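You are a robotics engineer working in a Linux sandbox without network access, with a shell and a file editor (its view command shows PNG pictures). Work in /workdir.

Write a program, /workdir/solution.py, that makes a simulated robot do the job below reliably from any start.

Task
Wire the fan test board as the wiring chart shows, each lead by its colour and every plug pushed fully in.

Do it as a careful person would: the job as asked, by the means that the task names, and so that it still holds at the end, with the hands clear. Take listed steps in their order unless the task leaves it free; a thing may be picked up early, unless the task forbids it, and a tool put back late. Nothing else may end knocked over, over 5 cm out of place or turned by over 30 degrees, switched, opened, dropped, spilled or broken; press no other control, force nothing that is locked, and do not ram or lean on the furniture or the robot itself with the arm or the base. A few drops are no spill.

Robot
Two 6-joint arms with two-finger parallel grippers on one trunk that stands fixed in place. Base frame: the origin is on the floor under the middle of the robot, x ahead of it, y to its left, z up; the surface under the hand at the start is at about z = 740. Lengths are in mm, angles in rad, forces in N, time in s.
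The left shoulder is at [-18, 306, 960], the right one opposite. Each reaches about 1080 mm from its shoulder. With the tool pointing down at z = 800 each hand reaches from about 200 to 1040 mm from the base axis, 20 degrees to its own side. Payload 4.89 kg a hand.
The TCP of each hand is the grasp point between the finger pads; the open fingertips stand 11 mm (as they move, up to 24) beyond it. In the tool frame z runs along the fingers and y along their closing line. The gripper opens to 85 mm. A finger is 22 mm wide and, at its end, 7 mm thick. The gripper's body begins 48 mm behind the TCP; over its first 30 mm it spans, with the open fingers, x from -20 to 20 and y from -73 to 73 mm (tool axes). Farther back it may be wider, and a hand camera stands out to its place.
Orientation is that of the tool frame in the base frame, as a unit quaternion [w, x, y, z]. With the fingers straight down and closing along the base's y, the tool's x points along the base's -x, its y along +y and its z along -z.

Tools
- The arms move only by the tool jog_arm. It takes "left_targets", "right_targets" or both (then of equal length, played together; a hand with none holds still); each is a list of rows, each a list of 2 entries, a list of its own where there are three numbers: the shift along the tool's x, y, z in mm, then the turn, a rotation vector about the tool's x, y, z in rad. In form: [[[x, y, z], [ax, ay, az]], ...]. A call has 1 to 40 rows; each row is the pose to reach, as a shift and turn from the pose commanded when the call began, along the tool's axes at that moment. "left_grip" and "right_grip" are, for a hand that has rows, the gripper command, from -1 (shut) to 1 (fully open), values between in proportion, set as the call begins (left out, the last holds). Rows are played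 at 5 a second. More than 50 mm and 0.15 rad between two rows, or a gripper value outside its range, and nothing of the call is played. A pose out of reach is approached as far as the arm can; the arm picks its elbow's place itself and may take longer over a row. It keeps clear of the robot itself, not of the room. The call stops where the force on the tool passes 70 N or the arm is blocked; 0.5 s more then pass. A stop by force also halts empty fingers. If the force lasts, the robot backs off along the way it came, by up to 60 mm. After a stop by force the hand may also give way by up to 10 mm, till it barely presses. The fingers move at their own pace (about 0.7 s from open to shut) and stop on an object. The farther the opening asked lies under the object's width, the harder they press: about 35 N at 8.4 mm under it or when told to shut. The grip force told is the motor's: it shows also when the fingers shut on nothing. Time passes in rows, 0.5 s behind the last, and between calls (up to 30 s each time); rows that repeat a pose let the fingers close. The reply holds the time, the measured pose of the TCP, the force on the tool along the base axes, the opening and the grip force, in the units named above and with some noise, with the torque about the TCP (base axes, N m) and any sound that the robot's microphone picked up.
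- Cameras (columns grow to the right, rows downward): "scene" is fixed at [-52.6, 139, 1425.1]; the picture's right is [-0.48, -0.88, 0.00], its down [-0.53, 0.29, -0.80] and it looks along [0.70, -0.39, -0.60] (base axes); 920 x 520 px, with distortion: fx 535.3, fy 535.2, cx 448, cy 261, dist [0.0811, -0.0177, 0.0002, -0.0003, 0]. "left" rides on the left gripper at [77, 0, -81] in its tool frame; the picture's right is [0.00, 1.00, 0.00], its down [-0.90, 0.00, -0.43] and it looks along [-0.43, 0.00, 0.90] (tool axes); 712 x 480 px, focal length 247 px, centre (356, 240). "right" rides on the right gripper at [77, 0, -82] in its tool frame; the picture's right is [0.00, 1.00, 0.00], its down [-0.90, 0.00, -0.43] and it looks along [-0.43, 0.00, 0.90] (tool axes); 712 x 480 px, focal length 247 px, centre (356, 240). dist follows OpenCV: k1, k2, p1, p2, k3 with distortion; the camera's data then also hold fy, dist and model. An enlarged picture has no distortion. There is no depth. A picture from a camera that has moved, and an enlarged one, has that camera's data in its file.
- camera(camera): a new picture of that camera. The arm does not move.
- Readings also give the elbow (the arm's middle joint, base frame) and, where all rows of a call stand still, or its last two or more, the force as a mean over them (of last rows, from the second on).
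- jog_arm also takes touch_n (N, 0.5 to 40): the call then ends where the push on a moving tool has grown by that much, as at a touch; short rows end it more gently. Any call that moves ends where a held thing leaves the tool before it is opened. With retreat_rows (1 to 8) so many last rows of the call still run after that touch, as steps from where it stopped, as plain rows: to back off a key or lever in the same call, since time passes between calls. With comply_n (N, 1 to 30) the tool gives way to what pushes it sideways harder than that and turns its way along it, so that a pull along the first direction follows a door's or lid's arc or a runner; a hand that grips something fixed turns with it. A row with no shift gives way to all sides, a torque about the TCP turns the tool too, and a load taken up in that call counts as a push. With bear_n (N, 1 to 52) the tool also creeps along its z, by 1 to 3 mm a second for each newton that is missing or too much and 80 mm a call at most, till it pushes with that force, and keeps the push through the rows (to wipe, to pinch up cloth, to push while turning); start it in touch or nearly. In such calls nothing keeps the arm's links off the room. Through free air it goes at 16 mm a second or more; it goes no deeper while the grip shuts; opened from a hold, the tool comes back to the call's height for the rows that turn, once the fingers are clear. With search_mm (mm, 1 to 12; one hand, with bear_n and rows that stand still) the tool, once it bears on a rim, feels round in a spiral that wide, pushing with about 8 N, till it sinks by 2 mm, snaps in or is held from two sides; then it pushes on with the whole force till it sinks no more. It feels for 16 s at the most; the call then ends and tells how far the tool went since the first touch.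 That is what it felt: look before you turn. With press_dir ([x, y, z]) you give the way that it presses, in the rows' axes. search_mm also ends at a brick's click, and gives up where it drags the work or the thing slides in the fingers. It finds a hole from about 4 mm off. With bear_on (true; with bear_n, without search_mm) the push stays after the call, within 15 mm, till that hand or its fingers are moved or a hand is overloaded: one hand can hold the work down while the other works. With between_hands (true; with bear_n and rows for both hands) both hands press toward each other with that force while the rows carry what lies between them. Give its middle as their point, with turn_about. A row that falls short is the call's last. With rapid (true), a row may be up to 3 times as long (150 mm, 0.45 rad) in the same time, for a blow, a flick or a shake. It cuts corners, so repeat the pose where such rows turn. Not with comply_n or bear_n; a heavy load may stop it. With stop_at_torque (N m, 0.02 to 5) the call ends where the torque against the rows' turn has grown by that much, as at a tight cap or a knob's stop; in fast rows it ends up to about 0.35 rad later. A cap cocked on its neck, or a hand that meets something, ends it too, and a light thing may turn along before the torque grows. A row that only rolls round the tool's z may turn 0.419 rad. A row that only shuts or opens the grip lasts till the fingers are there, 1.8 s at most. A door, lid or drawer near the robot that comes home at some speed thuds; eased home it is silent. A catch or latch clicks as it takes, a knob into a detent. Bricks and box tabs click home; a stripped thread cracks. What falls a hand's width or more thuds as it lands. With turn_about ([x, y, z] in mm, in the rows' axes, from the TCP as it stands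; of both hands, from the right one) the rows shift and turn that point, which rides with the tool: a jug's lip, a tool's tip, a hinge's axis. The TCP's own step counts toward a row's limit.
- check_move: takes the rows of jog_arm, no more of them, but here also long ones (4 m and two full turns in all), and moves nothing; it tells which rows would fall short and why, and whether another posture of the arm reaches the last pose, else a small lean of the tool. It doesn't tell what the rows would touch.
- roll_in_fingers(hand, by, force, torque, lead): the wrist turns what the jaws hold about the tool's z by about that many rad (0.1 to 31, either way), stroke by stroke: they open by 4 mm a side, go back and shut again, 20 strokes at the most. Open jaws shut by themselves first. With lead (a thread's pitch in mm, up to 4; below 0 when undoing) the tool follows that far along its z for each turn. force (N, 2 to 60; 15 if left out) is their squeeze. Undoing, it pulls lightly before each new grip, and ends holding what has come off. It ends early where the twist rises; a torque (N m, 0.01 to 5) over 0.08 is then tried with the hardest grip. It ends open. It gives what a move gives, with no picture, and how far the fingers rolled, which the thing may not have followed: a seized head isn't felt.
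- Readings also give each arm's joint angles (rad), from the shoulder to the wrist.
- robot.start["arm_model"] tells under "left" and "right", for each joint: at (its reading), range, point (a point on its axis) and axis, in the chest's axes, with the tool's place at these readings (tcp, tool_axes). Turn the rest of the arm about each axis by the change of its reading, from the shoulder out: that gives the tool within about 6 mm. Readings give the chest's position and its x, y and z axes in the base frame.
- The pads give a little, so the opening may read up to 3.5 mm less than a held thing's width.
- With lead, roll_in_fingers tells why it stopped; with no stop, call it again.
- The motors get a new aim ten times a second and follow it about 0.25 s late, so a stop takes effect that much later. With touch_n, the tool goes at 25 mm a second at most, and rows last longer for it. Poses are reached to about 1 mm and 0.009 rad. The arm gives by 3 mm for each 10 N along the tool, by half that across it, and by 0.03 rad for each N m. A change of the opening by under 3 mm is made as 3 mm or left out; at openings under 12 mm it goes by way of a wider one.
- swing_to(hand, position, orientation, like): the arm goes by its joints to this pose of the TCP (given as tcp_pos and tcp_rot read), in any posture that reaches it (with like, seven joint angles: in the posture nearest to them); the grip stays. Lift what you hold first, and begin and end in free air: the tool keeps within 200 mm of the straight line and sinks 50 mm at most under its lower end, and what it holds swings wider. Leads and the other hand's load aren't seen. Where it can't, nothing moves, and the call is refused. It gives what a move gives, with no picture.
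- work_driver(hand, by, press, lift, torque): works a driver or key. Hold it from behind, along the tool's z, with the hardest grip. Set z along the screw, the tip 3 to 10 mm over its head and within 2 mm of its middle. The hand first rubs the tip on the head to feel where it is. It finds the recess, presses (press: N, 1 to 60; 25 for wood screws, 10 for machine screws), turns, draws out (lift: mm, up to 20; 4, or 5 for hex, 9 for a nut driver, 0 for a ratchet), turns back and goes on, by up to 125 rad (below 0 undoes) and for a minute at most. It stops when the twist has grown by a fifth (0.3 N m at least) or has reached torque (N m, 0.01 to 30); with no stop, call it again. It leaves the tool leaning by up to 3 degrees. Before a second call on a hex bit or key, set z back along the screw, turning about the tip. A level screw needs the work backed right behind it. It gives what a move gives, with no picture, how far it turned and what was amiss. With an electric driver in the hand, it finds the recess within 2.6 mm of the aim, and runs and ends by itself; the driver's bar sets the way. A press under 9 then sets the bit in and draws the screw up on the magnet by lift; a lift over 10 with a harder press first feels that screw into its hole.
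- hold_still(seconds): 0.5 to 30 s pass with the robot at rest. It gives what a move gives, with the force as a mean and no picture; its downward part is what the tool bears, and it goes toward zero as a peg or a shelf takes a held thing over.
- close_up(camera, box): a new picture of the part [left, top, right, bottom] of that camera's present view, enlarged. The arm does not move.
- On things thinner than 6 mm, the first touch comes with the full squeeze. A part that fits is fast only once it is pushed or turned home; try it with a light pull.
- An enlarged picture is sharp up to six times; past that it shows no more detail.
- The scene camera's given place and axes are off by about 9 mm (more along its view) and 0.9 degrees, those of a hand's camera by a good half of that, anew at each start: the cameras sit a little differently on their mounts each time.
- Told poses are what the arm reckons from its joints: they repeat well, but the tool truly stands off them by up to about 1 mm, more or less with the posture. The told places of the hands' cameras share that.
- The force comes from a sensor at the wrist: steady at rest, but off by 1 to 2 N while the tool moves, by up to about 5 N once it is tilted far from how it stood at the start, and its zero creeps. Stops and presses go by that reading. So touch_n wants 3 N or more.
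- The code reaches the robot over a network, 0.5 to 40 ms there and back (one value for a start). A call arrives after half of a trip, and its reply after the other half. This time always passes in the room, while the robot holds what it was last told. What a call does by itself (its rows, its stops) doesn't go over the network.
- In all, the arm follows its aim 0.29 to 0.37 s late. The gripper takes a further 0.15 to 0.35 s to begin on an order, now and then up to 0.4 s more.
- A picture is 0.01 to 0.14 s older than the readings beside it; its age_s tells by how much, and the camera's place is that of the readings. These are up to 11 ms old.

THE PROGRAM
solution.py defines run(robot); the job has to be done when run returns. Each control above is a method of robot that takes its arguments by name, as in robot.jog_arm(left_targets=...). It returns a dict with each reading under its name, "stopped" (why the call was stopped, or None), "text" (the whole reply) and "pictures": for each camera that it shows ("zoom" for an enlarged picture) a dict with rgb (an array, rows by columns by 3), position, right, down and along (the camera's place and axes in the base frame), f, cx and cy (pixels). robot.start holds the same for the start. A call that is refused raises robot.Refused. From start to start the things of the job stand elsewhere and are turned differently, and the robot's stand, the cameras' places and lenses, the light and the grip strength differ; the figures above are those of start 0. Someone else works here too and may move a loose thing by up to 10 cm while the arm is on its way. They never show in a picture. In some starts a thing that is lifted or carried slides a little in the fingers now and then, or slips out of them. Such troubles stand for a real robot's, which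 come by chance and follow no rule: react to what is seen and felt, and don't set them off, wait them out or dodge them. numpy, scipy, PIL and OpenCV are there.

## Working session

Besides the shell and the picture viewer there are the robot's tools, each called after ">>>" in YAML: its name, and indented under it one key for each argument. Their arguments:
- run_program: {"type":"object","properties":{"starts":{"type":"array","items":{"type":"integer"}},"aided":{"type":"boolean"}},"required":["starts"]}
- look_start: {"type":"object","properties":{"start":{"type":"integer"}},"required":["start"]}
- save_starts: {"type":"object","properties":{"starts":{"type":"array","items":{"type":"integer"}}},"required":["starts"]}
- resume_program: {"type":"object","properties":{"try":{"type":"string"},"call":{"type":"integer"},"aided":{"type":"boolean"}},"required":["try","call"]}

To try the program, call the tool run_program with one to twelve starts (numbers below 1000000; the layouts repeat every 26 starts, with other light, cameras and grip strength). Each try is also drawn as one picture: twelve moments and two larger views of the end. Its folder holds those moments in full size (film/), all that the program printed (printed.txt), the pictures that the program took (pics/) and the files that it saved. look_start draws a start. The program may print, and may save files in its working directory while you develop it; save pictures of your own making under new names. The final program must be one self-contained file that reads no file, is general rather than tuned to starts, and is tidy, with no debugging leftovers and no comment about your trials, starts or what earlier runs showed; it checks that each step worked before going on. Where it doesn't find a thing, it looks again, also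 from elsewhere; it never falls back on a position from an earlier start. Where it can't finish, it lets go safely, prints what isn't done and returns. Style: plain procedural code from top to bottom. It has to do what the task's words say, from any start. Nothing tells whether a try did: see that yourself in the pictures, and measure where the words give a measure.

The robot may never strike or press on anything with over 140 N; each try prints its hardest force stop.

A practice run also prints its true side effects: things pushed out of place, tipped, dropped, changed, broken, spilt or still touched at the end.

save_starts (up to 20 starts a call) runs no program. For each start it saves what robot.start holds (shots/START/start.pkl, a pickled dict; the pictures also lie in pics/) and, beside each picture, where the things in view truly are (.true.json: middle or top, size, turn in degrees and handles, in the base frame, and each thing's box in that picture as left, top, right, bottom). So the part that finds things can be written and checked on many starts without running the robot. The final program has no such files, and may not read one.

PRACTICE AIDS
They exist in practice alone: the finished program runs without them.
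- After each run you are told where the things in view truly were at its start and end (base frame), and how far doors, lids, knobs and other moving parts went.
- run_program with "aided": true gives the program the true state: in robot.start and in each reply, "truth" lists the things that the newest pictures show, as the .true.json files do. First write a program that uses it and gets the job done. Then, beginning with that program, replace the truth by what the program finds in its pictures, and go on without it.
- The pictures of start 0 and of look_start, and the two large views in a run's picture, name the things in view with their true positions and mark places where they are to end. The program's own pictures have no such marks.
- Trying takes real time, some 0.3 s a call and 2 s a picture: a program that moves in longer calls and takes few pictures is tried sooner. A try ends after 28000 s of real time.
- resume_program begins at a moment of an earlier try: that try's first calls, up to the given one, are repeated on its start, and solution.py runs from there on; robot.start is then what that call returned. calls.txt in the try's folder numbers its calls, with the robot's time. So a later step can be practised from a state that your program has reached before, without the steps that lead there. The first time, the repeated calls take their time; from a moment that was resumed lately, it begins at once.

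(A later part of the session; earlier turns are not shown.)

```bash
cd /workdir && wc -l src/*.py && cat src/a_head.py src/b_arm.py
```

```text
  121 src/a_head.py
  258 src/b_arm.py
  240 src/c_cam.py
  260 src/d_see.py
  448 src/e_act.py
  140 src/f_run.py
   73 src/z_dbg.py
 1540 total
"""Wire the fan test board: seven coloured leads, fourteen banana plugs.

Lengths are in mm, angles in rad. Most of the work is done in the board's frame: its origin
lies on the bench under the socket SWITCH 1, u runs along the row of sockets, d into the
boxes and z up. A heading of 0 points at the board.
"""
from itertools import combinations, permutations, product
from types import SimpleNamespace

import cv2
import numpy as np
from scipy.optimize import least_squares
from scipy.spatial.transform import Rotation

# The wiring chart, and each socket's place along the row.
CHART = {
    "brown": ("SUPPLY L", "SWITCH IN"),
    "blue": ("SUPPLY N", "MOTOR COM"),
    "white": ("SWITCH 1", "MOTOR LOW"),
    "yellow": ("SWITCH 2", "MOTOR MED"),
    "red": ("SWITCH 3", "MOTOR HIGH"),
    "green": ("MOTOR MAIN", "CAPACITOR B"),
    "purple": ("MOTOR AUX", "CAPACITOR A"),
}
SOCKETS = {
    "SWITCH 1": 0, "SWITCH 2": 34, "SWITCH 3": 68, "SWITCH IN": 102,
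    "SUPPLY L": 158, "SUPPLY N": 192,
    "MOTOR COM": 248, "MOTOR HIGH": 282, "MOTOR MED": 316,
    "MOTOR LOW": 350, "MOTOR MAIN": 384, "MOTOR AUX": 418,
    "CAPACITOR A": 474, "CAPACITOR B": 508,
}
SOCKET_Z = 52.0
ROW = np.array([[u, 0.0, SOCKET_Z] for u in SOCKETS.values()])
BENCH_Z = 740.0
BENCH_U = (-190, 690)
BENCH_D = (-355, 150)
LID_Z = 82.0

# What the arms keep clear of, as boxes (u from, to, d from, to, z from, to).
OBSTACLES = np.array([
    [-24, 530, 0, 85, 0, LID_Z],        # the four housings
    [15, 190, 12, 60, 0, 105],          # knob and button
    [295, 420, 2, 68, 0, 150],          # motor
    [468, 514, 20, 50, 0, 118],         # capacitor
    [0, 505, 125, 330, 0, 130],         # the leaning chart, in three steps
    [0, 505, 160, 330, 0, 260],
    [0, 505, 195, 330, 0, 390],
    [-3000, 3000, 325, 900, -800, 3000],  # wall
    [-900, -195, -340, 120, 0, 60],     # other people's things on the bench
], float)

# A plug, measured along its axis from the middle of its square body.
PLUG_WIDTH = 12.0
BODY_HALF = 14.0
PIN_LENGTH = 14.0
PIN_TIP = BODY_HALF + PIN_LENGTH
SLEEVE_END = -23.0
CORD_LENGTH = 385.0

# Tints are log(red / green) + i log(green / blue), less the bench's; hues are angles round white.
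WHITE_TINT = -0.07 - 0.1j
HUES = {"red": 5, "brown": 38, "yellow": 82, "green": 148, "blue": 226, "purple": 305}

# The hand: how far its nearly shut fingers reach past the TCP, and their size.
FINGER_REACH = 23.8
FINGER_HALF_WIDTH = 11.0
FINGER_THICKNESS = 7.0
FULL_OPENING = 85.0
PICTURE_SIZE = (712, 480)
HANDS = ("right", "left")

ROUNDS = 2
ATTEMPTS = 10       # moves for one lead in one round
INNER_D = -320      # no cord is taken farther out than this, lest it slide off the bench
CARRY_Z = 88.0      # a carried plug passes over the seated ones
PIN_GAP = 8.0       # between the pin and the board, before the push
ROLLS = (0, 0.15, -0.15, 0.3, -0.3)     # a plug may go in rolled, for the sake of reach
LEANS = (0, 0.25, -0.25, 0.45, -0.45)   # and it may be picked up with the hand leaning sideways
FLIPS = (0, np.pi)  # the fingers hold the same with the hand turned half round
PULL_LIMIT = 9.0    # N; a cord that pulls harder than this is caught on something
PUSH_LIMIT = 46.0   # N


# ---------------------------------------------------------------- geometry

def wrap(angle):
    return (angle + np.pi) % (2 * np.pi) - np.pi


def turn(axis, angle):
    return Rotation.from_euler(axis, angle).as_matrix()


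def frame(position, rotation):
    pose = np.eye(4)
    pose[:3, :3], pose[:3, 3] = rotation, position
    return pose


def apply(pose, points):
    return np.asarray(points, float) @ pose[:3, :3].T + pose[:3, 3]


def shifted(pose, by):
    return frame(pose[:3, 3] + by, pose[:3, :3])


def forward(heading):
    return np.array([-np.sin(heading), np.cos(heading), 0.0])


def attitude(heading, tilt=0.0, flip=0.0):
    """Fingers down and tilted toward the heading. The camera trails behind, or leads if flipped."""
    down = np.array([[0.0, -1, 0], [-1, 0, 0], [0, 0, -1]])
    return turn("z", heading) @ turn("x", tilt) @ down @ turn("z", flip)


def board_frame(x, y, z, yaw):
    return frame([x, y, z], turn("z", yaw))


# ---------------------------------------------------------------- the arms' reach

def make_arm(start, name):
    model = start["arm_model"][name]
    moving = [k for k, (low, high) in enumerate(model["range"]) if high > low]
    chest = np.array(start["chest position"], float)
    tool = measured_pose(start, name)
    camera = camera_pose(start["pictures"][name])
    return SimpleNamespace(
        name=name, moving=moving,
        rest=np.array(model["at"])[moving],
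        limits=np.array(model["range"])[moving],
        pivots=np.array(model["point"])[moving] + chest,
        axes=np.array(model["axis"])[moving],
        rest_tool=frame(np.array(model["tcp"]) + chest, np.array(model["tool_axes"]).T),
        aim=tool, mount=np.linalg.inv(tool) @ camera, camera_fix=np.eye(4),
        board=None)


def measured_pose(reading, name):
    w, x, y, z = reading[name + "_tcp_rot"]
    return frame(reading[name + "_tcp_pos"], Rotation.from_quat([x, y, z, w]).as_matrix())


def arm_shape(arm, joints):
    """For rows of joint angles: the joints' pivots and axes, the TCP and the tool's axes."""
    rotation = np.tile(np.eye(3), (len(joints), 1, 1))
    offset = np.zeros((len(joints), 3))
    pivots, axes = [], []
    for pivot, axis, angle in zip(arm.pivots, arm.axes, (joints - arm.rest).T):
        pivots.append(rotation @ pivot + offset)
        axes.append(rotation @ axis)
        rotation = rotation @ Rotation.from_rotvec(angle[:, None] * axis).as_matrix()
        offset = pivots[-1] - rotation @ pivot
    tcp = rotation @ arm.rest_tool[:3, 3] + offset
    return np.stack(pivots, 1), np.stack(axes, 1), tcp, rotation @ arm.rest_tool[:3, :3]


def bearing(arm, poses):
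    """The direction from the arm's foot to the TCP, and the hand's yaw, in the base frame."""
    out = poses[..., :2, 3] - arm.pivots[0, :2]
    return np.arctan2(out[..., 1], out[..., 0]), np.arctan2(-poses[..., 1, 0], -poses[..., 0, 0])


def solve_joints(arm, poses):
    """Joint angles for base-frame poses, in the arm's own posture, and which were reached."""
    way, yaw = bearing(arm, poses)
    rest_way, rest_yaw = bearing(arm, arm.rest_tool)
    joints = np.tile(arm.rest, (len(poses), 1))
    joints[:, 0] += (way - rest_way) * arm.axes[0, 2]
    joints[:, 5] += wrap(yaw - rest_yaw - way + rest_way) * np.sign(arm.axes[5, 2])
    for _ in range(25):
        pivots, axes, tcp, rotation = arm_shape(arm, joints)
        twist = Rotation.from_matrix(poses[:, :3, :3] @ rotation.transpose(0, 2, 1)).as_rotvec()
        error = np.hstack([(poses[:, :3, 3] - tcp) / 400, twist])
        if np.abs(error).max() < 5e-4:
            break
        jacobian = np.concatenate([np.cross(axes, tcp[:, None] - pivots) / 400, axes], 2)
        normal = jacobian @ jacobian.transpose(0, 2, 1) + 1e-4 * np.eye(6)
        step = np.linalg.solve(normal, jacobian @ error[..., None])[..., 0]
        joints += step / np.maximum(1, np.abs(step).max(1, keepdims=True) / 0.4)
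        joints[:, 2] = np.maximum(joints[:, 2], 0.1)
    joints[:, 5] = wrap(joints[:, 5])
    inside = (joints > arm.limits[:, 0] + 0.08) & (joints < arm.limits[:, 1] - 0.08)
    return joints, (np.abs(error).max(1) < 2e-3) & inside.all(1)


def hand_spheres(opening=22.0):
    """Spheres (x, y, z, radius) in the tool frame that cover the hand and its camera."""
    pad = opening / 2
    fingers = [[x, side * y, z, r] for side in (-1, 1) for x, y, z, r in (
        (-7.5, pad + 3.5, 20, 3.5), (7.5, pad + 3.5, 20, 3.5), (-7.5, pad + 3.5, 5, 3.5),
        (0, pad + 7, 5, 7), (0, pad + 7, -8, 9), (-8, pad + 12, -24, 11), (8, pad + 12, -24, 11),
        (0, pad + 28, -40, 17), (0, 50, -62, 20), (0, 20, -62, 20))]
    body = [[0, 0, -105, 40], [0, 0, -150, 40], [0, 0, -195, 42], [0, 0, -242, 58],
            [55, 0, -115, 15], [86, 0, -98, 27]]
    return np.array(fingers + body, float)


def clearance(centres, radii, boxes):
    """The least gap between spheres (..., n, 3) and boxes."""
    centres = centres[..., None, :]
    outside = np.maximum(np.maximum(boxes[:, 0::2] - centres, centres - boxes[:, 1::2]), 0)
    return (np.linalg.norm(outside, axis=-1).min(-1) - radii).min(-1)


def gap_to(arm, poses, joints, boxes):
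    """How far the hand and the links keep from the boxes and the bench at each board-frame pose."""
    pivots = apply(np.linalg.inv(arm.board), arm_shape(arm, joints)[0])
    links = np.stack([pivots[:, k] + part * (pivots[:, k + 1] - pivots[:, k])
                      for k in (2, 3, 4) for part in (0.3, 0.6, 0.85, 1)], 1)
    spheres = hand_spheres()
    centres = spheres[:, :3] @ poses[:, :3, :3].transpose(0, 2, 1) + poses[:, None, :3, 3]
    over_bench = (centres[..., 2] - spheres[:, 3])[:, spheres[:, 2] < -30].min(1)
    return np.min([clearance(links, 68.0, boxes), links[..., 2].min(1) - 80,
                   clearance(centres, spheres[:, 3], boxes), over_bench - 15], 0)


def strain(arm, poses, boxes=OBSTACLES):
    """How awkward each board-frame pose is (inf if out of reach or not clear), and its joint angles."""
    poses = np.array(poses)
    joints, reached = solve_joints(arm, arm.board @ poses)
    elbow = joints[:, 2]
    wrist_out = np.linalg.norm(arm_shape(arm, joints)[0][:, 5, :2] - arm.pivots[0, :2], axis=1)
    cost = 2 * np.maximum(0.7 - elbow, 0) + np.maximum(380 - wrist_out, 0) / 100
    good = reached & (gap_to(arm, poses, joints, boxes) > 1.5) & (elbow > 0.3) & (wrist_out > 240)
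    return np.where(good, cost, np.inf), joints


# ---------------------------------------------------------------- moving

def tool_pose(job):
    """Where the hand is, in the board's frame."""
    return np.linalg.inv(job.arm.board) @ measured_pose(job.reading, job.arm.name)


def tool_force(job):
    return job.arm.board[:3, :3].T @ job.reading[job.arm.name + "_contact_force"]


def opening_of(job):
    return job.reading[job.arm.name + "_opening"]


def line(arm, start, end, step):
    """Base-frame poses from start to end, turning the way round that the wrist allows."""
    spin = wrap(bearing(arm, end)[1] - bearing(arm, start)[1])
    if abs(spin) > 0.5:
        first, last = solve_joints(arm, np.array([start, end]))[0]
        by_joints = (last - first)[[0, 5]] @ arm.axes[[0, 5], 2]
        spin = by_joints + wrap(spin - by_joints)
    lean = Rotation.from_matrix(start[:3, :3].T @ turn("z", -spin) @ end[:3, :3]).as_rotvec()
    shift = end[:3, 3] - start[:3, 3]
    count = int(max(np.linalg.norm(shift) / step, (abs(spin) + np.linalg.norm(lean)) / 0.14)) + 1
    return [frame(start[:3, 3] + part * shift,
                  turn("z", part * spin) @ start[:3, :3]
                  @ Rotation.from_rotvec(part * lean).as_matrix())
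            for part in np.arange(1, count + 1) / count]


def rows_from(start, poses):
    """Poses as the robot's rows. Their turns run on past half a turn."""
    rows, last = [], np.zeros(3)
    for step in np.linalg.inv(start) @ poses:
        twist = Rotation.from_matrix(step[:3, :3]).as_rotvec()
        if twist @ last < -1:
            twist *= 1 - 2 * np.pi / np.linalg.norm(twist)
        rows.append([step[:3, 3].tolist(), twist.tolist()])
        last = twist
    return rows


def path(arm, targets, step):
    poses = [arm.aim]
    for target in targets:
        poses += line(arm, poses[-1], arm.board @ target, step)
    return poses[1:]


def route(arm, target):
    """Board-frame poses from here to a target, with the joints turning evenly.

    Such a way stays in reach. It is arched as far as is needed to pass over the board and the leads.
    """
    first, last = solve_joints(arm, np.array([arm.aim, arm.board @ target]))[0]
    parts = np.linspace(0, 1, 400)[:, None]
    boxes = np.array([*OBSTACLES, [*BENCH_U, *BENCH_D, 0, 70]])
    ways = []
    for arch in (0, 0.08, 0.16, 0.3):
        joints = first + parts * (last - first) - arch * np.sin(np.pi * parts) * [0, 1, 0, 0, 0, 0]
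        poses = np.linalg.inv(arm.board) @ np.array(list(map(frame, *arm_shape(arm, joints)[2:])))
        gaps = gap_to(arm, poses[::7], joints[::7], boxes)
        ways.append((min(gaps.min() + 2 - min(gaps[0], gaps[-1], 25), 0), poses))
        if ways[-1][0] == 0:
            break
    poses = max(ways, key=lambda way: way[0])[1]
    steps = np.linalg.inv(poses[:-1]) @ poses[1:]
    effort = np.cumsum(np.maximum(np.linalg.norm(steps[:, :3, 3], axis=1) / 41,
                                  Rotation.from_matrix(steps[:, :3, :3]).magnitude() / 0.12))
    return [*poses[np.searchsorted(effort, np.arange(1, effort[-1]))], target]


def move(job, *targets, step=45.0, opening=None, settle=0, **options):
    """Take the hand through board-frame poses. Returns whether it went all the way."""
    arm = job.arm
    poses = path(arm, targets, step) or [arm.aim]
    poses += [poses[-1]] * settle
    if opening is not None:
        options[arm.name + "_grip"] = 2 * opening / FULL_OPENING - 1
    while poses:
        rows = rows_from(arm.aim, poses[:40])
        count = next((k for k, row in enumerate(rows) if np.linalg.norm(row[1]) > 2.8), len(rows))
        job.reading = job.robot.jog_arm(**{arm.name + "_targets": rows[:count]}, **options)
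        job.snapped |= "snap" in job.reading["text"]
        here = measured_pose(job.reading, arm.name)
        if job.reading["stopped"] or "out of reach" in job.reading["text"]:
            arm.aim = here
            return False
        arm.aim, poses = poses[count - 1], poses[count:]
    off = np.linalg.inv(arm.aim) @ here
    unloaded = np.linalg.norm(tool_force(job)) < 4.5
    if unloaded and (np.linalg.norm(off[:3, 3]) > 1.2 or np.abs(off[:3, :3] - np.eye(3)).max() > 0.01):
        arm.aim = here
    return True


def option(cost, poses, **details):
    """A way of doing something: what it costs and the poses that the hand must take."""
    return SimpleNamespace(cost=cost, poses=poses, **details)


def feasible(job, options):
    """The options that the arm can carry out without winding its wrist round, easiest first."""
    if not options:
        return []
    poses = np.concatenate([choice.poses for choice in options])
    strains, joints = map(np.concatenate, zip(*(strain(job.arm, poses[k:k + 500], in_the_way(job))
                                                for k in range(0, len(poses), 500))))
    starts = np.cumsum([0] + [len(choice.poses) for choice in options[:-1]])
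    winding = np.maximum.reduceat(joints[:, 5], starts) - np.minimum.reduceat(joints[:, 5], starts)
    for failed in job.failed:
        strains += 0.5 * (np.abs((poses - failed)[:, :3] / [0.2, 0.2, 0.2, 8]).max((1, 2)) < 1)
    costs = np.maximum.reduceat(strains, starts) + [choice.cost for choice in options]
    return [SimpleNamespace(**{**vars(options[k]), "cost": costs[k]})
            for k in np.argsort(costs, kind="stable") if np.isfinite(costs[k]) and winding[k] < 3.5]


def easiest(job, options):
    return next(iter(feasible(job, options)), None)


def confirmed(job, options):
    """The easiest of these options whose whole way the robot too says that it can go."""
    arm = job.arm
    options = feasible(job, options)
    for choice in options[:6] + options[6::10][:6]:
        poses = path(arm, [*route(arm, choice.poses[0]), *choice.poses[1:]], 45)
        rows = rows_from(arm.aim, poses[::-1 - len(poses) // 40][::-1])
        if "every row is in reach" in job.robot.check_move(**{arm.name + "_targets": rows})["text"]:
            return choice
    return None


def travel(job, target, *then, **options):
    """Take the empty hand clear of the leads, on to a pose, and from there through further ones."""
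    here = np.linalg.inv(job.arm.board) @ job.arm.aim
    if here[2, 3] < 95:
        move(job, shifted(here, [0, 0, 100 - here[2, 3]]))
    return move(job, *route(job.arm, target), *then, settle=1, **options)


def park(job):
    """Lift the hand out of the way, to a spot by its shoulder that is clear of the wall."""
    foot = job.arm.pivots[0]
    spots = [np.linalg.inv(job.arm.board) @ frame([foot[0] + 280, foot[1] * part, foot[2] + 440],
                                                  attitude(-np.pi / 2)) for part in (1.0, 0.85, 0.7)]
    return travel(job, next((spot for spot in spots if spot[1, 3] < 170), spots[-1]))
```

```bash
cd /workdir && cat src/c_cam.py
```

```text
# ---------------------------------------------------------------- pictures

def camera_pose(picture):
    return frame(picture["position"],
                 np.column_stack([picture["right"], picture["down"], picture["along"]]))


def as_view(picture, pose):
    """A picture with its camera's pose in the frame that it will be asked about."""
    return SimpleNamespace(
        rgb=picture["rgb"], told=camera_pose(picture), pose=pose, f=picture["f"],
        centre=np.array([picture["cx"], picture["cy"]]) - 0.5, dist=picture.get("dist"))


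def project(view, points):
    local = apply(np.linalg.inv(view.pose), points)
    flat = local[..., :2] / np.maximum(local[..., 2:], 1.0)
    if view.dist is not None:
        r2 = np.minimum((flat ** 2).sum(-1, keepdims=True), 2.0)
        flat = flat * (1 + view.dist[0] * r2 + view.dist[1] * r2 ** 2)
    return view.centre + view.f * flat


def on_plane(view, pixels, axis, level):
    """Where the pixels' rays meet the plane at which this coordinate has this level."""
    flat = (np.asarray(pixels, float) - view.centre) / view.f
    rays = np.concatenate([flat, np.ones_like(flat[..., :1])], -1) @ view.pose[:3, :3].T
    eye = view.pose[:3, 3]
    return eye + rays * (level - eye[axis]) / rays[..., axis:axis + 1]


def sample(view, points):
    """The picture's colours at a two-dimensional array of points, and which are in the picture."""
    pixels = project(view, points).astype(np.float32)
    height, width = view.rgb.shape[:2]
    seen = ((pixels >= 0) & (pixels <= [width - 1, height - 1])).all(-1)
    colours = cv2.remap(view.rgb, pixels, None, cv2.INTER_LINEAR, borderMode=cv2.BORDER_REPLICATE)
    return colours.astype(np.float32), seen


def look(job, points):
    """A picture from the hand, enlarged to just hold these board-frame points."""
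    arm = job.arm
    whole = as_view(job.robot.start["pictures"][arm.name], tool_pose(job) @ arm.mount @ arm.camera_fix)
    size = np.array(PICTURE_SIZE)
    pixels = np.clip(project(whole, points), 0, size)
    low, high = pixels.min(0), pixels.max(0)
    extent = size * np.clip(((high - low) / size).max(), 1 / 6, 1)
    corner = np.clip((low + high - extent) / 2, 0, size - extent)
    box = [int(round(v)) for v in (*corner, *(corner + extent))]
    picture = job.robot.close_up(camera=arm.name, box=box)["pictures"]["zoom"]
    return as_view(picture, np.linalg.inv(arm.board) @ camera_pose(picture) @ arm.camera_fix)


def peaks(score, least, apart):
    """Row, column (to a fraction of a pixel) and value of each local maximum, best first."""
    top = (score == cv2.dilate(score, np.ones((apart, apart), np.uint8))) & (score > least)
    found = []
    for i, j in np.argwhere(top[1:-1, 1:-1]) + 1:
        fine = [(a - c) / (2 * min(a - 2 * b + c, -1e-9))
                for a, b, c in (score[i - 1:i + 2, j], score[i, j - 1:j + 2])]
        found.append((i + fine[0], j + fine[1], score[i, j]))
    return sorted(found, key=lambda peak: -peak[2])


# ---------------------------------------------------------------- finding the board

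def board_marks():
    """Points on the board, and how light each looks: 1 white, 0 grey, -1 black."""
    marks = [(u, d, LID_Z, 1) for u in (-12, 8, 95, 115) for d in (10, 24)]
    marks += [(u, 10, LID_Z, 1) for u in (460, 475, 490, 505, 522)]
    marks += [(u, d, LID_Z, 0) for u in (145, 205) for d in (10, 35, 60)]
    marks += [(u, d, LID_Z, -0.7) for u in (235, 255, 275, 410, 432) for d in (6, 16)]
    marks += [(u, 35, LID_Z + 9, -1) for u in (45, 51, 57)]
    marks += [(u, 35, LID_Z + 17, -1) for u in (485, 491, 497)]
    marks += [(u, -25, 0, 0) for u in (-10, 50, 110, 240, 330, 420, 490)]
    return np.array(marks, float)


def board_guesses(pictures):
    """Likely poses of the board, best first: its pattern of lids round the red button."""
    marks = board_marks()
    expected = marks[:, 3] - marks[:, 3].mean()
    button = np.array([175.0, 35.0, LID_Z + 4])
    yaws = np.radians(np.arange(0, 360, 1.0))
    around = np.einsum("yij,mj->ymi", turn("z", yaws), marks[:, :3] - button)
    guesses = []
    for picture in pictures:
        view = as_view(picture, camera_pose(picture))
        x, y = np.meshgrid(np.arange(0, 1400, 3.0), np.arange(-900, 900, 3.0))
        level = np.stack([x, y, np.full_like(x, BENCH_Z + button[2])], -1)
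        rgb, seen = sample(view, level)
        red = seen * np.clip((rgb[..., 0] - rgb[..., 1:].max(-1)) / (rgb[..., 0] + 30) - 0.2, 0, 0.2) * 5
        red = red.astype(np.float32)
        spot = cv2.GaussianBlur(red, (0, 0), 2) - 2 * cv2.blur(red, (23, 23))
        for i, j, redness in peaks(spot, 0.2, 9)[:25]:
            centre = level[int(round(i)), int(round(j))]
            rgb, seen = sample(view, centre + around)
            light = np.log(rgb.mean(-1) + 25)
            light = np.where(seen, light - light.mean(1, keepdims=True), 0)
            match = light @ expected / np.linalg.norm(expected) / np.sqrt((light ** 2).sum(1) + 0.5)
            k = match.argmax()
            origin = centre - turn("z", yaws[k]) @ button
            guesses.append((match[k] + 0.3 * redness, board_frame(*origin, yaws[k])))
    support = [score + 0.3 * sum(other for other, near in guesses if other > 0.7 and near is not pose
                                 and np.abs(apply(near, ROW) - apply(pose, ROW)).max() < 50)
               for score, pose in guesses]
    return [guesses[k][1] for k in np.argsort(support)[::-1] if support[k] > 0.7]


def find_rings(view, u_from, u_to, z_range, least=0.8):
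    """Pixels of the sockets' brass rings in this part of the board's face."""
    scale = 3
    u, z = np.meshgrid(np.arange(u_from - 10, u_to + 10, 1 / scale),
                       np.arange(SOCKET_Z - z_range - 10, SOCKET_Z + z_range + 10, 1 / scale))
    rgb, seen = sample(view, np.stack([u, np.zeros_like(u), z], -1))
    brass = (rgb[..., :2].mean(-1) - rgb[..., 2]) / (rgb.mean(-1) + 20)
    radius = np.hypot(*np.mgrid[-10 * scale:10 * scale + 1, -10 * scale:10 * scale + 1]) / scale
    ring = cv2.GaussianBlur(((radius > 2.5) & (radius < 7)).astype(np.float32), (0, 0), 1.5)
    score = cv2.matchTemplate(brass, ring, cv2.TM_CCOEFF_NORMED)
    whole = cv2.erode(seen.astype(np.uint8), np.ones((16 * scale, 16 * scale), np.uint8))
    score *= whole[10 * scale:-10 * scale, 10 * scale:-10 * scale]
    centres = [[u_from + j / scale, 0, SOCKET_Z - z_range + i / scale]
               for i, j, _ in peaks(score, least, 12 * scale)]
    return project(view, np.reshape(centres, (-1, 3)))


def match_row(points):
    """The shift and turn that lays the row of sockets on these points, or None if unclear."""
    flat = points[:, 0] + 1j * points[:, 1]
    fits = []
    for a in flat:
        for b in flat[flat.real > a.real + 100]:
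            for first in ROW[:, 0]:
                for last in ROW[np.abs((ROW[:, 0] - first) / abs(b - a) - 1) < 0.07, 0]:
                    along = (b - a) / (last - first)
                    origin = a - first * along
                    miss = np.abs(origin + along * ROW[:, :1] - flat).min(1)
                    fits.append((np.maximum(1 - (miss / 6) ** 2, 0).sum(), origin, along))
    if not fits:
        return None
    score, origin, along = max(fits, key=lambda fit: fit[0])
    rival = max([fit[0] for fit in fits if abs(fit[1] - origin) > 20], default=0)
    if score < 6 or score < rival + 0.8:
        return None
    yaw = np.angle(along)
    origin += 254 * (along - np.exp(1j * yaw))
    return board_frame(origin.real, origin.imag, 0, yaw)


def viewpoint(target, distance, heading, tilt):
    """The pose from which the hand's camera has the target just above the fingertips."""
    rotation = attitude(heading, tilt)
    return frame(np.array(target, float) - rotation @ (
        np.array([77, 0, -81]) + distance * np.array([-0.4, 0, 0.917])), rotation)


def sight_row(job):
    """Look at the row from well above the bench and move the board's frame onto it."""
    arm = job.arm
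    for distance, heading in ((330, 0), (330, 0.3), (330, -0.3), (400, 0)):
        poses = [viewpoint([u, 0, SOCKET_Z], distance, heading, 0.35) for u in (254, 320, 190, 390, 460)]
        costs = strain(arm, poses)[0] + 0.1 * np.arange(len(poses))
        if np.isinf(costs.min()):
            continue
        travel(job, poses[costs.argmin()], opening=22)
        view = look(job, [[-60, 0, SOCKET_Z], [570, 0, SOCKET_Z]])
        correction = match_row(on_plane(view, find_rings(view, -80, 590, 50, 0.65), 2, SOCKET_Z))
        if correction is not None:
            arm.board = arm.board @ correction
            return True
    return False


def fit_camera(arm, sightings):
    """Fit the camera's true place on its hand, and the board's, to the rings that were seen."""
    board = arm.board

    def unpack(v):
        return (frame(v[:3], Rotation.from_rotvec(v[3:6] / 100).as_matrix()),
                board @ board_frame(*v[6:9], v[9] / 100))

    def misses(v):
        fix, placed = unpack(v)
        terms = [v[:3] / 6, v[3:6] / 0.8, [(placed[2, 3] - BENCH_Z) / 1.0]]
        for view, sockets, pixels in sightings:
            view.pose = np.linalg.inv(placed) @ view.told @ fix
            depth = apply(np.linalg.inv(view.pose), sockets)[:, 2:]
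            terms.append(((project(view, sockets) - pixels) * depth / view.f / 0.6).ravel())
        return np.concatenate(terms)

    start = np.r_[arm.camera_fix[:3, 3],
                  Rotation.from_matrix(arm.camera_fix[:3, :3]).as_rotvec() * 100, np.zeros(4)]
    arm.camera_fix, arm.board = unpack(least_squares(misses, start, loss="soft_l1", f_scale=2).x)


def calibrate(job):
    """See the sockets from several sides, to learn how the camera sits on the hand."""
    arm = job.arm
    sightings = []
    for distance, heading, tilt in ((300, 0, 0.3), (240, 0.7, 0.35), (210, 0, 0.7),
                                    (240, -0.7, 0.35), (215, 0, 0.05)):
        places = np.arange(90, 500, 40)
        poses = [viewpoint([u, 0, SOCKET_Z], distance, heading, tilt) for u in places]
        costs = strain(arm, poses)[0] + np.abs(places - 290) / 500
        if np.isinf(costs.min()):
            continue
        u = places[costs.argmin()]
        travel(job, poses[costs.argmin()], opening=22)
        view = look(job, [[u - 150, 0, SOCKET_Z], [u + 150, 0, SOCKET_Z]])
        pixels = find_rings(view, -20, 530, 14)
        gaps = np.linalg.norm(on_plane(view, pixels, 1, 0)[:, None] - ROW, axis=-1)
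        good = gaps.min(1, initial=99) < 14
        if good.sum() >= 3:
            sightings.append((view, ROW[gaps[good].argmin(1)], pixels[good]))
            fit_camera(arm, sightings)
    return len(sightings) >= 3


def find_board(job):
    """Find the board, park the arm that reaches it less well and calibrate the other one."""
    arms = [make_arm(job.robot.start, name) for name in HANDS]
    pictures = list(job.robot.start["pictures"].values())
    middle = [viewpoint([u, 0, SOCKET_Z], 330, 0, 0.35) for u in (100, 254)]
    for _ in range(3):
        for guess in board_guesses(pictures)[:2]:
            for arm in arms:
                arm.board = guess
            working, job.arm = sorted(arms, key=lambda arm: np.minimum(strain(arm, middle)[0], 9).sum())
            parked = park(job)
            job.arm = working
            if parked and sight_row(job) and calibrate(job):
                return True
        for job.arm in arms:
            job.arm.board = np.eye(4)
            move(job, shifted(job.arm.aim, [0, 0, 60]))
        pictures = [job.robot.camera(camera=name)["pictures"][name] for name in ("scene", *HANDS)]
    return False
```

```bash
cd /workdir && cat src/d_see.py
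```

```text
# ---------------------------------------------------------------- seeing the leads

def over_bench(layer, usable):
    """How far each value of a layer lies above the bench's value round about."""
    middle = np.median(layer[usable])
    levels = np.clip((layer - middle) * 100 + 128.5, 0, 255)
    blanks = 255 * (np.indices(layer.shape).sum(0) % 2)
    around = cv2.medianBlur(np.where(usable, levels, blanks).astype(np.uint8), 45)
    return layer - middle - (around - 128.0) / 100


def beyond(value, level, span):
    """A soft step from 0 to 1 as the value passes the level."""
    return np.clip((value - level) / span + 0.5, 0, 1)


def colour_masks(rgb, usable):
    """How surely each pixel shows each lead's colour, judged against the bench's own colour."""
    cast = np.median(rgb[usable] / (rgb[usable].mean(-1, keepdims=True) + 1), axis=0)
    light = np.log(rgb / cast + 10)
    bare = usable & (np.ptp(light, axis=-1) < 0.25)
    bright = beyond(over_bench(light.mean(-1), bare), 0.13, 0.08)
    tint = (over_bench(light[..., 0] - light[..., 1], bare)
            + 1j * over_bench(light[..., 1] - light[..., 2], bare))
    from_white = tint - WHITE_TINT
    nearest = np.abs(wrap(np.angle(from_white)[..., None] - np.radians(list(HUES.values())))).argmin(-1)
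    vivid = np.minimum(np.abs(tint), np.abs(from_white))
    chroma = np.ptp(rgb / cast, axis=-1)
    unblurred = beyond(chroma / (cv2.dilate(chroma, np.ones((7, 7))) + 1), 0.36, 0.15)
    masks = {name: (nearest == k) * unblurred * beyond(vivid, 0.25 - 0.13 * bright * (name != "blue"), 0.1)
             for k, name in enumerate(HUES)}
    glare = beyond(over_bench(light.max(-1), bare), 0.13, 0.08) * beyond(np.abs(from_white), 0.07, 0.04)
    for k, name in enumerate(HUES):
        beside = cv2.dilate(masks[name], cv2.getStructuringElement(cv2.MORPH_ELLIPSE, (11, 11)))
        masks[name] = np.maximum(masks[name], (nearest == k) * glare * beside)
    fringe = cv2.dilate(np.maximum(masks["red"], masks["yellow"]), np.ones((3, 3)))
    masks["brown"] = (nearest <= 1) * beyond(tint.real, 0.11, 0.06) * (1 - fringe)
    masks["white"] = bright * beyond(-tint.imag, 0.04, 0.04) * (1 - np.max(list(masks.values()), 0))
    return {name: (mask * usable).astype(np.float32) for name, mask in masks.items()}


def box_corners(box):
    return np.array([[u, d, z] for u in box[:2] for d in box[2:4] for z in box[4:]], float)


def plug_box(socket):
    """The room that a plug takes up in this socket."""
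    u = SOCKETS[socket]
    return [u - 6, u + 6, SLEEVE_END - BODY_HALF, 0, SOCKET_Z - 6, SOCKET_Z + 6]


def hidden(view, tool, boxes, points):
    """Which of these points lie behind the hand or one of the boxes in the picture."""
    cover = np.zeros(view.rgb.shape[:2], np.uint8)
    to_camera = np.linalg.inv(view.pose)
    for box in boxes:
        corners = box_corners(box)
        if apply(to_camera, corners)[:, 2].min() > 20 and box[0] > BENCH_U[0]:
            cv2.fillConvexPoly(cover, cv2.convexHull(project(view, corners).astype(np.int32)), 1)
    for *centre, radius in hand_spheres()[:-6]:
        centre = apply(tool, centre)
        size = 1.4 * radius * view.f / apply(to_camera, centre)[2]
        cv2.circle(cover, project(view, centre).astype(int).tolist(), int(size), 1, -1)
    return cv2.remap(cover, project(view, points).astype(np.float32), None, cv2.INTER_NEAREST) > 0


def empty_map(u_range, d_range, z):
    """A chart of what lies at this height, one pixel to the mm: rows along d, columns along u."""
    u, d = np.meshgrid(np.arange(*u_range, dtype=float), np.arange(*d_range, dtype=float))
    return SimpleNamespace(
        points=np.stack([u, d, np.full_like(u, z)], -1), corner=np.array([u[0, 0], d[0, 0]]),
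        masks={name: np.zeros(u.shape, np.float32) for name in CHART},
        known=np.zeros(u.shape, bool), slant=np.zeros((*u.shape, 2)), plugs={})


def paint(plan, view, tool, boxes):
    """Enter a picture into a map."""
    rgb, seen = sample(view, plan.points)
    usable = seen & ~hidden(view, tool, boxes, plan.points)
    if usable.sum() < 2000:
        return
    for name, mask in colour_masks(rgb, usable).items():
        plan.masks[name][usable] = mask[usable]
    rays = plan.points[usable] - view.pose[:3, 3]
    plan.slant[usable] = rays[:, :2] / rays[:, 2:]
    plan.known |= usable


def read_map(plan, layer, points):
    """A layer's values at board-frame points of any shape."""
    pixels = (np.asarray(points)[..., :2] - plan.corner).astype(np.float32)
    rows = pixels.reshape(-1, pixels.shape[-2], 2)
    return cv2.remap(layer.astype(np.float32), rows, None, cv2.INTER_LINEAR).reshape(pixels.shape[:-1])


def slant_at(plan, at):
    """How far a point seems to shift in the map for each mm that it lies lower."""
    return np.array([read_map(plan, plan.slant[..., k], [at])[0] for k in (0, 1)])


def any_lead(plan):
    return np.max(list(plan.masks.values()), 0)


def outside_plug(offsets, heading, slant, levels=(-1, -0.5, 0, 0.5, 1)):
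    """How far these offsets from a plug's middle lie outside its outline, seen at this slant."""
    ahead = forward(heading)[:2]
    gaps = []
    for middle, half_length, half_width in ((0, BODY_HALF, 6.0), (-18.5, 4.5, 3.5), (-27, 4, 2.0)):
        for level in levels:
            local = offsets + level * half_width * slant
            gaps.append(np.maximum(np.abs(local @ ahead - middle) - half_length,
                                   np.abs(local @ [ahead[1], -ahead[0]]) - half_width))
    return np.min(gaps, 0)


def fit_plug(plan, colour, near, headings, reach, front=np.inf):
    """The pose of a plug's outline that agrees best with the map, close to a place.

    Other leads may lie across it and count for nothing, as do a white plug's shaded sides.
    """
    evidence = plan.masks[colour] - (1 - any_lead(plan)) * plan.known
    size = 36
    offsets = np.stack(np.meshgrid(*[np.arange(-size, size + 1.0)] * 2), -1)
    window = np.stack(np.meshgrid(*[np.arange(-size - reach, size + reach + 1.0)] * 2), -1)
    patch = read_map(plan, evidence, near + window)
    slant = slant_at(plan, near)
    fits = []
    for heading in headings:
        gap = outside_plug(offsets, heading, slant)
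        on_top = outside_plug(offsets, heading, slant, [1]) < 0
        along = offsets @ forward(heading)[:2]
        weights = np.clip(-gap, -1, 1) * (gap < 4) * np.where(along < -15, 1.5, 1)
        weights *= (along > -31) & (along < front)
        weights *= on_top | (gap > 0) | (colour != "white")
        score = cv2.matchTemplate(patch, (weights / np.abs(weights).sum()).astype(np.float32),
                                  cv2.TM_CCORR)
        for i, j, value in peaks(score, 0.1, 3)[:1]:
            fits.append(SimpleNamespace(at=near + [j - reach, i - reach], heading=wrap(heading),
                                        slant=slant, score=value))
    return max(fits, key=lambda fit: fit.score, default=None)


def trace_cord(plan, colour, at, heading):
    """Places along a cord, 5 mm apart from here on backward, each with the heading back to here."""
    bends = np.linspace(-0.6, 0.6, 13)
    cord, lost = [], 0
    while len(cord) < CORD_LENGTH / 5 - 2 and lost < 5:
        ways = np.array([-forward(heading + bend)[:2] for bend in bends])
        support = read_map(plan, plan.masks[colour], at + ways[:, None] * [[3], [5], [7], [10]]).mean(1)
        best = (np.convolve(support, [0.25, 0.5, 0.25], "same") - 0.2 * np.abs(bends)).argmax()
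        at, heading = at + 5 * ways[best], heading + bends[best]
        lost = 0 if support[best] > 0.3 else lost + 1
        cord.append((at, heading))
    return cord[:len(cord) - lost]


def cord_of(plan, colour, plug):
    return trace_cord(plan, colour, plug.at + SLEEVE_END * forward(plug.heading)[:2], plug.heading)


def find_plugs(plan, colour):
    """The plugs of this colour that lie in a map with their cord behind them, clearest first."""
    fits = []
    for i, j, _ in peaks(cv2.GaussianBlur(plan.masks[colour], (0, 0), 5.5), 0.45, 13)[:8]:
        rough = fit_plug(plan, colour, plan.corner + [j, i], np.radians(np.arange(0, 360, 10)), 9)
        for flip in (0, np.pi) if rough else ():
            fit = fit_plug(plan, colour, rough.at, rough.heading + flip + np.radians(np.arange(-8, 9)), 5)
            if fit and fit.score > 0.63 and len(cord_of(plan, colour, fit)) >= 5:
                fits.append(fit)
                break
    plugs = []
    for fit in sorted(fits, key=lambda fit: -fit.score):
        if all(np.linalg.norm(fit.at - plug.at) > 10 for plug in plugs):
            plugs.append(fit)
    return plugs


def note_plugs(job):
    """Find the loose plugs in the bench's map."""
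    for colour in CHART:
        count = len(open_sockets(job, colour))
        job.bench.plugs[colour] = find_plugs(job.bench, colour)[:count] if count else []


def clutter_map(plan, colour, own=None):
    """What a finger must not come down on: other leads, and the pins of all plugs but this one."""
    clutter = np.max([mask for name, mask in plan.masks.items() if name != colour], 0)
    for plugs in plan.plugs.values():
        for plug in plugs:
            if plug is not own:
                ends = plug.at - plan.corner + np.outer([BODY_HALF, PIN_TIP], forward(plug.heading)[:2])
                cv2.polylines(clutter, [ends.round().astype(np.int32)], False, 1, 4)
    return clutter


def plug_stands_out(plan, colour, socket):
    """How far a plug of this colour stands out of the socket, by its rear end. None if there is none."""
    fit = fit_plug(plan, colour, np.array([SOCKETS[socket], -BODY_HALF - 5]), [0.0], 11, front=-2)
    if fit is None or fit.score < 0.5 or abs(fit.at[0] - SOCKETS[socket]) > 4:
        return None
    return -BODY_HALF - fit.at[1]


def looks_empty(job, socket):
    """Whether this socket's whole ring shows from the front."""
    u = SOCKETS[socket]
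    choice = confirmed(job, [option(abs(heading), [viewpoint([u, 0, SOCKET_Z], 230, heading, 0.6)])
                             for heading in (0, 0.4, -0.4, 0.8, -0.8)])
    if choice is None or not travel(job, choice.poses[0], opening=22):
        return False
    view = look(job, [[u - 50, 0, SOCKET_Z], [u + 50, 0, SOCKET_Z]])
    return len(find_rings(view, u - 7, u + 7, 7)) > 0


def in_the_way(job):
    """The board's parts and the seated plugs, as boxes."""
    return np.array([*OBSTACLES, *map(plug_box, job.seated)], float)


def overlook(job, target, height, headings=(0, 0.8, -0.8, 1.5, -1.5), tilts=(0, -0.3, 0.3)):
    """Bring the camera to this height, as nearly over the target as it can. Returns whether it got there."""
    mount = job.arm.mount
    steps = (0, 40, -40, 90, -90, 150, -150, 230, -230)
    options = []
    for heading, tilt in product(headings, tilts):
        rotation = attitude(heading, tilt)
        for du, dd in product(steps, steps):
            eye = np.array([target[0] + du, target[1] + dd, height])
            x, y, z = (rotation @ mount[:3, :3]).T @ (target - eye)
            if abs(x) < 0.8 * z and -0.65 * z < y < -0.1 * z:
                pose = frame(eye - rotation @ mount[:3, 3], rotation)
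                options.append(option(np.hypot(du, dd) / 100 + 0.4 * abs(heading) + abs(tilt), [pose]))
    choice = confirmed(job, options)
    return choice is not None and travel(job, choice.poses[0], opening=22)


def scan(job, plan, u_range, d_range, boxes):
    """Take an enlarged picture of this part of a map and enter it."""
    corners = [[u, d, plan.points[0, 0, 2]] for u in u_range for d in d_range]
    paint(plan, look(job, corners), tool_pose(job), boxes)


def survey(job):
    """Map the whole bench afresh from high above."""
    overlook(job, np.array([250, -235, 0.0]), 400, [0], [0])
    job.bench = empty_map(BENCH_U, BENCH_D, PLUG_WIDTH / 2)
    for half in ((BENCH_U[0], 270), (230, BENCH_U[1])):
        scan(job, job.bench, half, (BENCH_D[0], 70), in_the_way(job))
    note_plugs(job)


def look_closer(job, at, reach=95):
    """Map a part of the bench again from right above it."""
    overlook(job, np.array([*at, 0.0]), 270)
    scan(job, job.bench, (at[0] - reach, at[0] + reach), (at[1] - reach, at[1] + reach),
         in_the_way(job))
    note_plugs(job)
```

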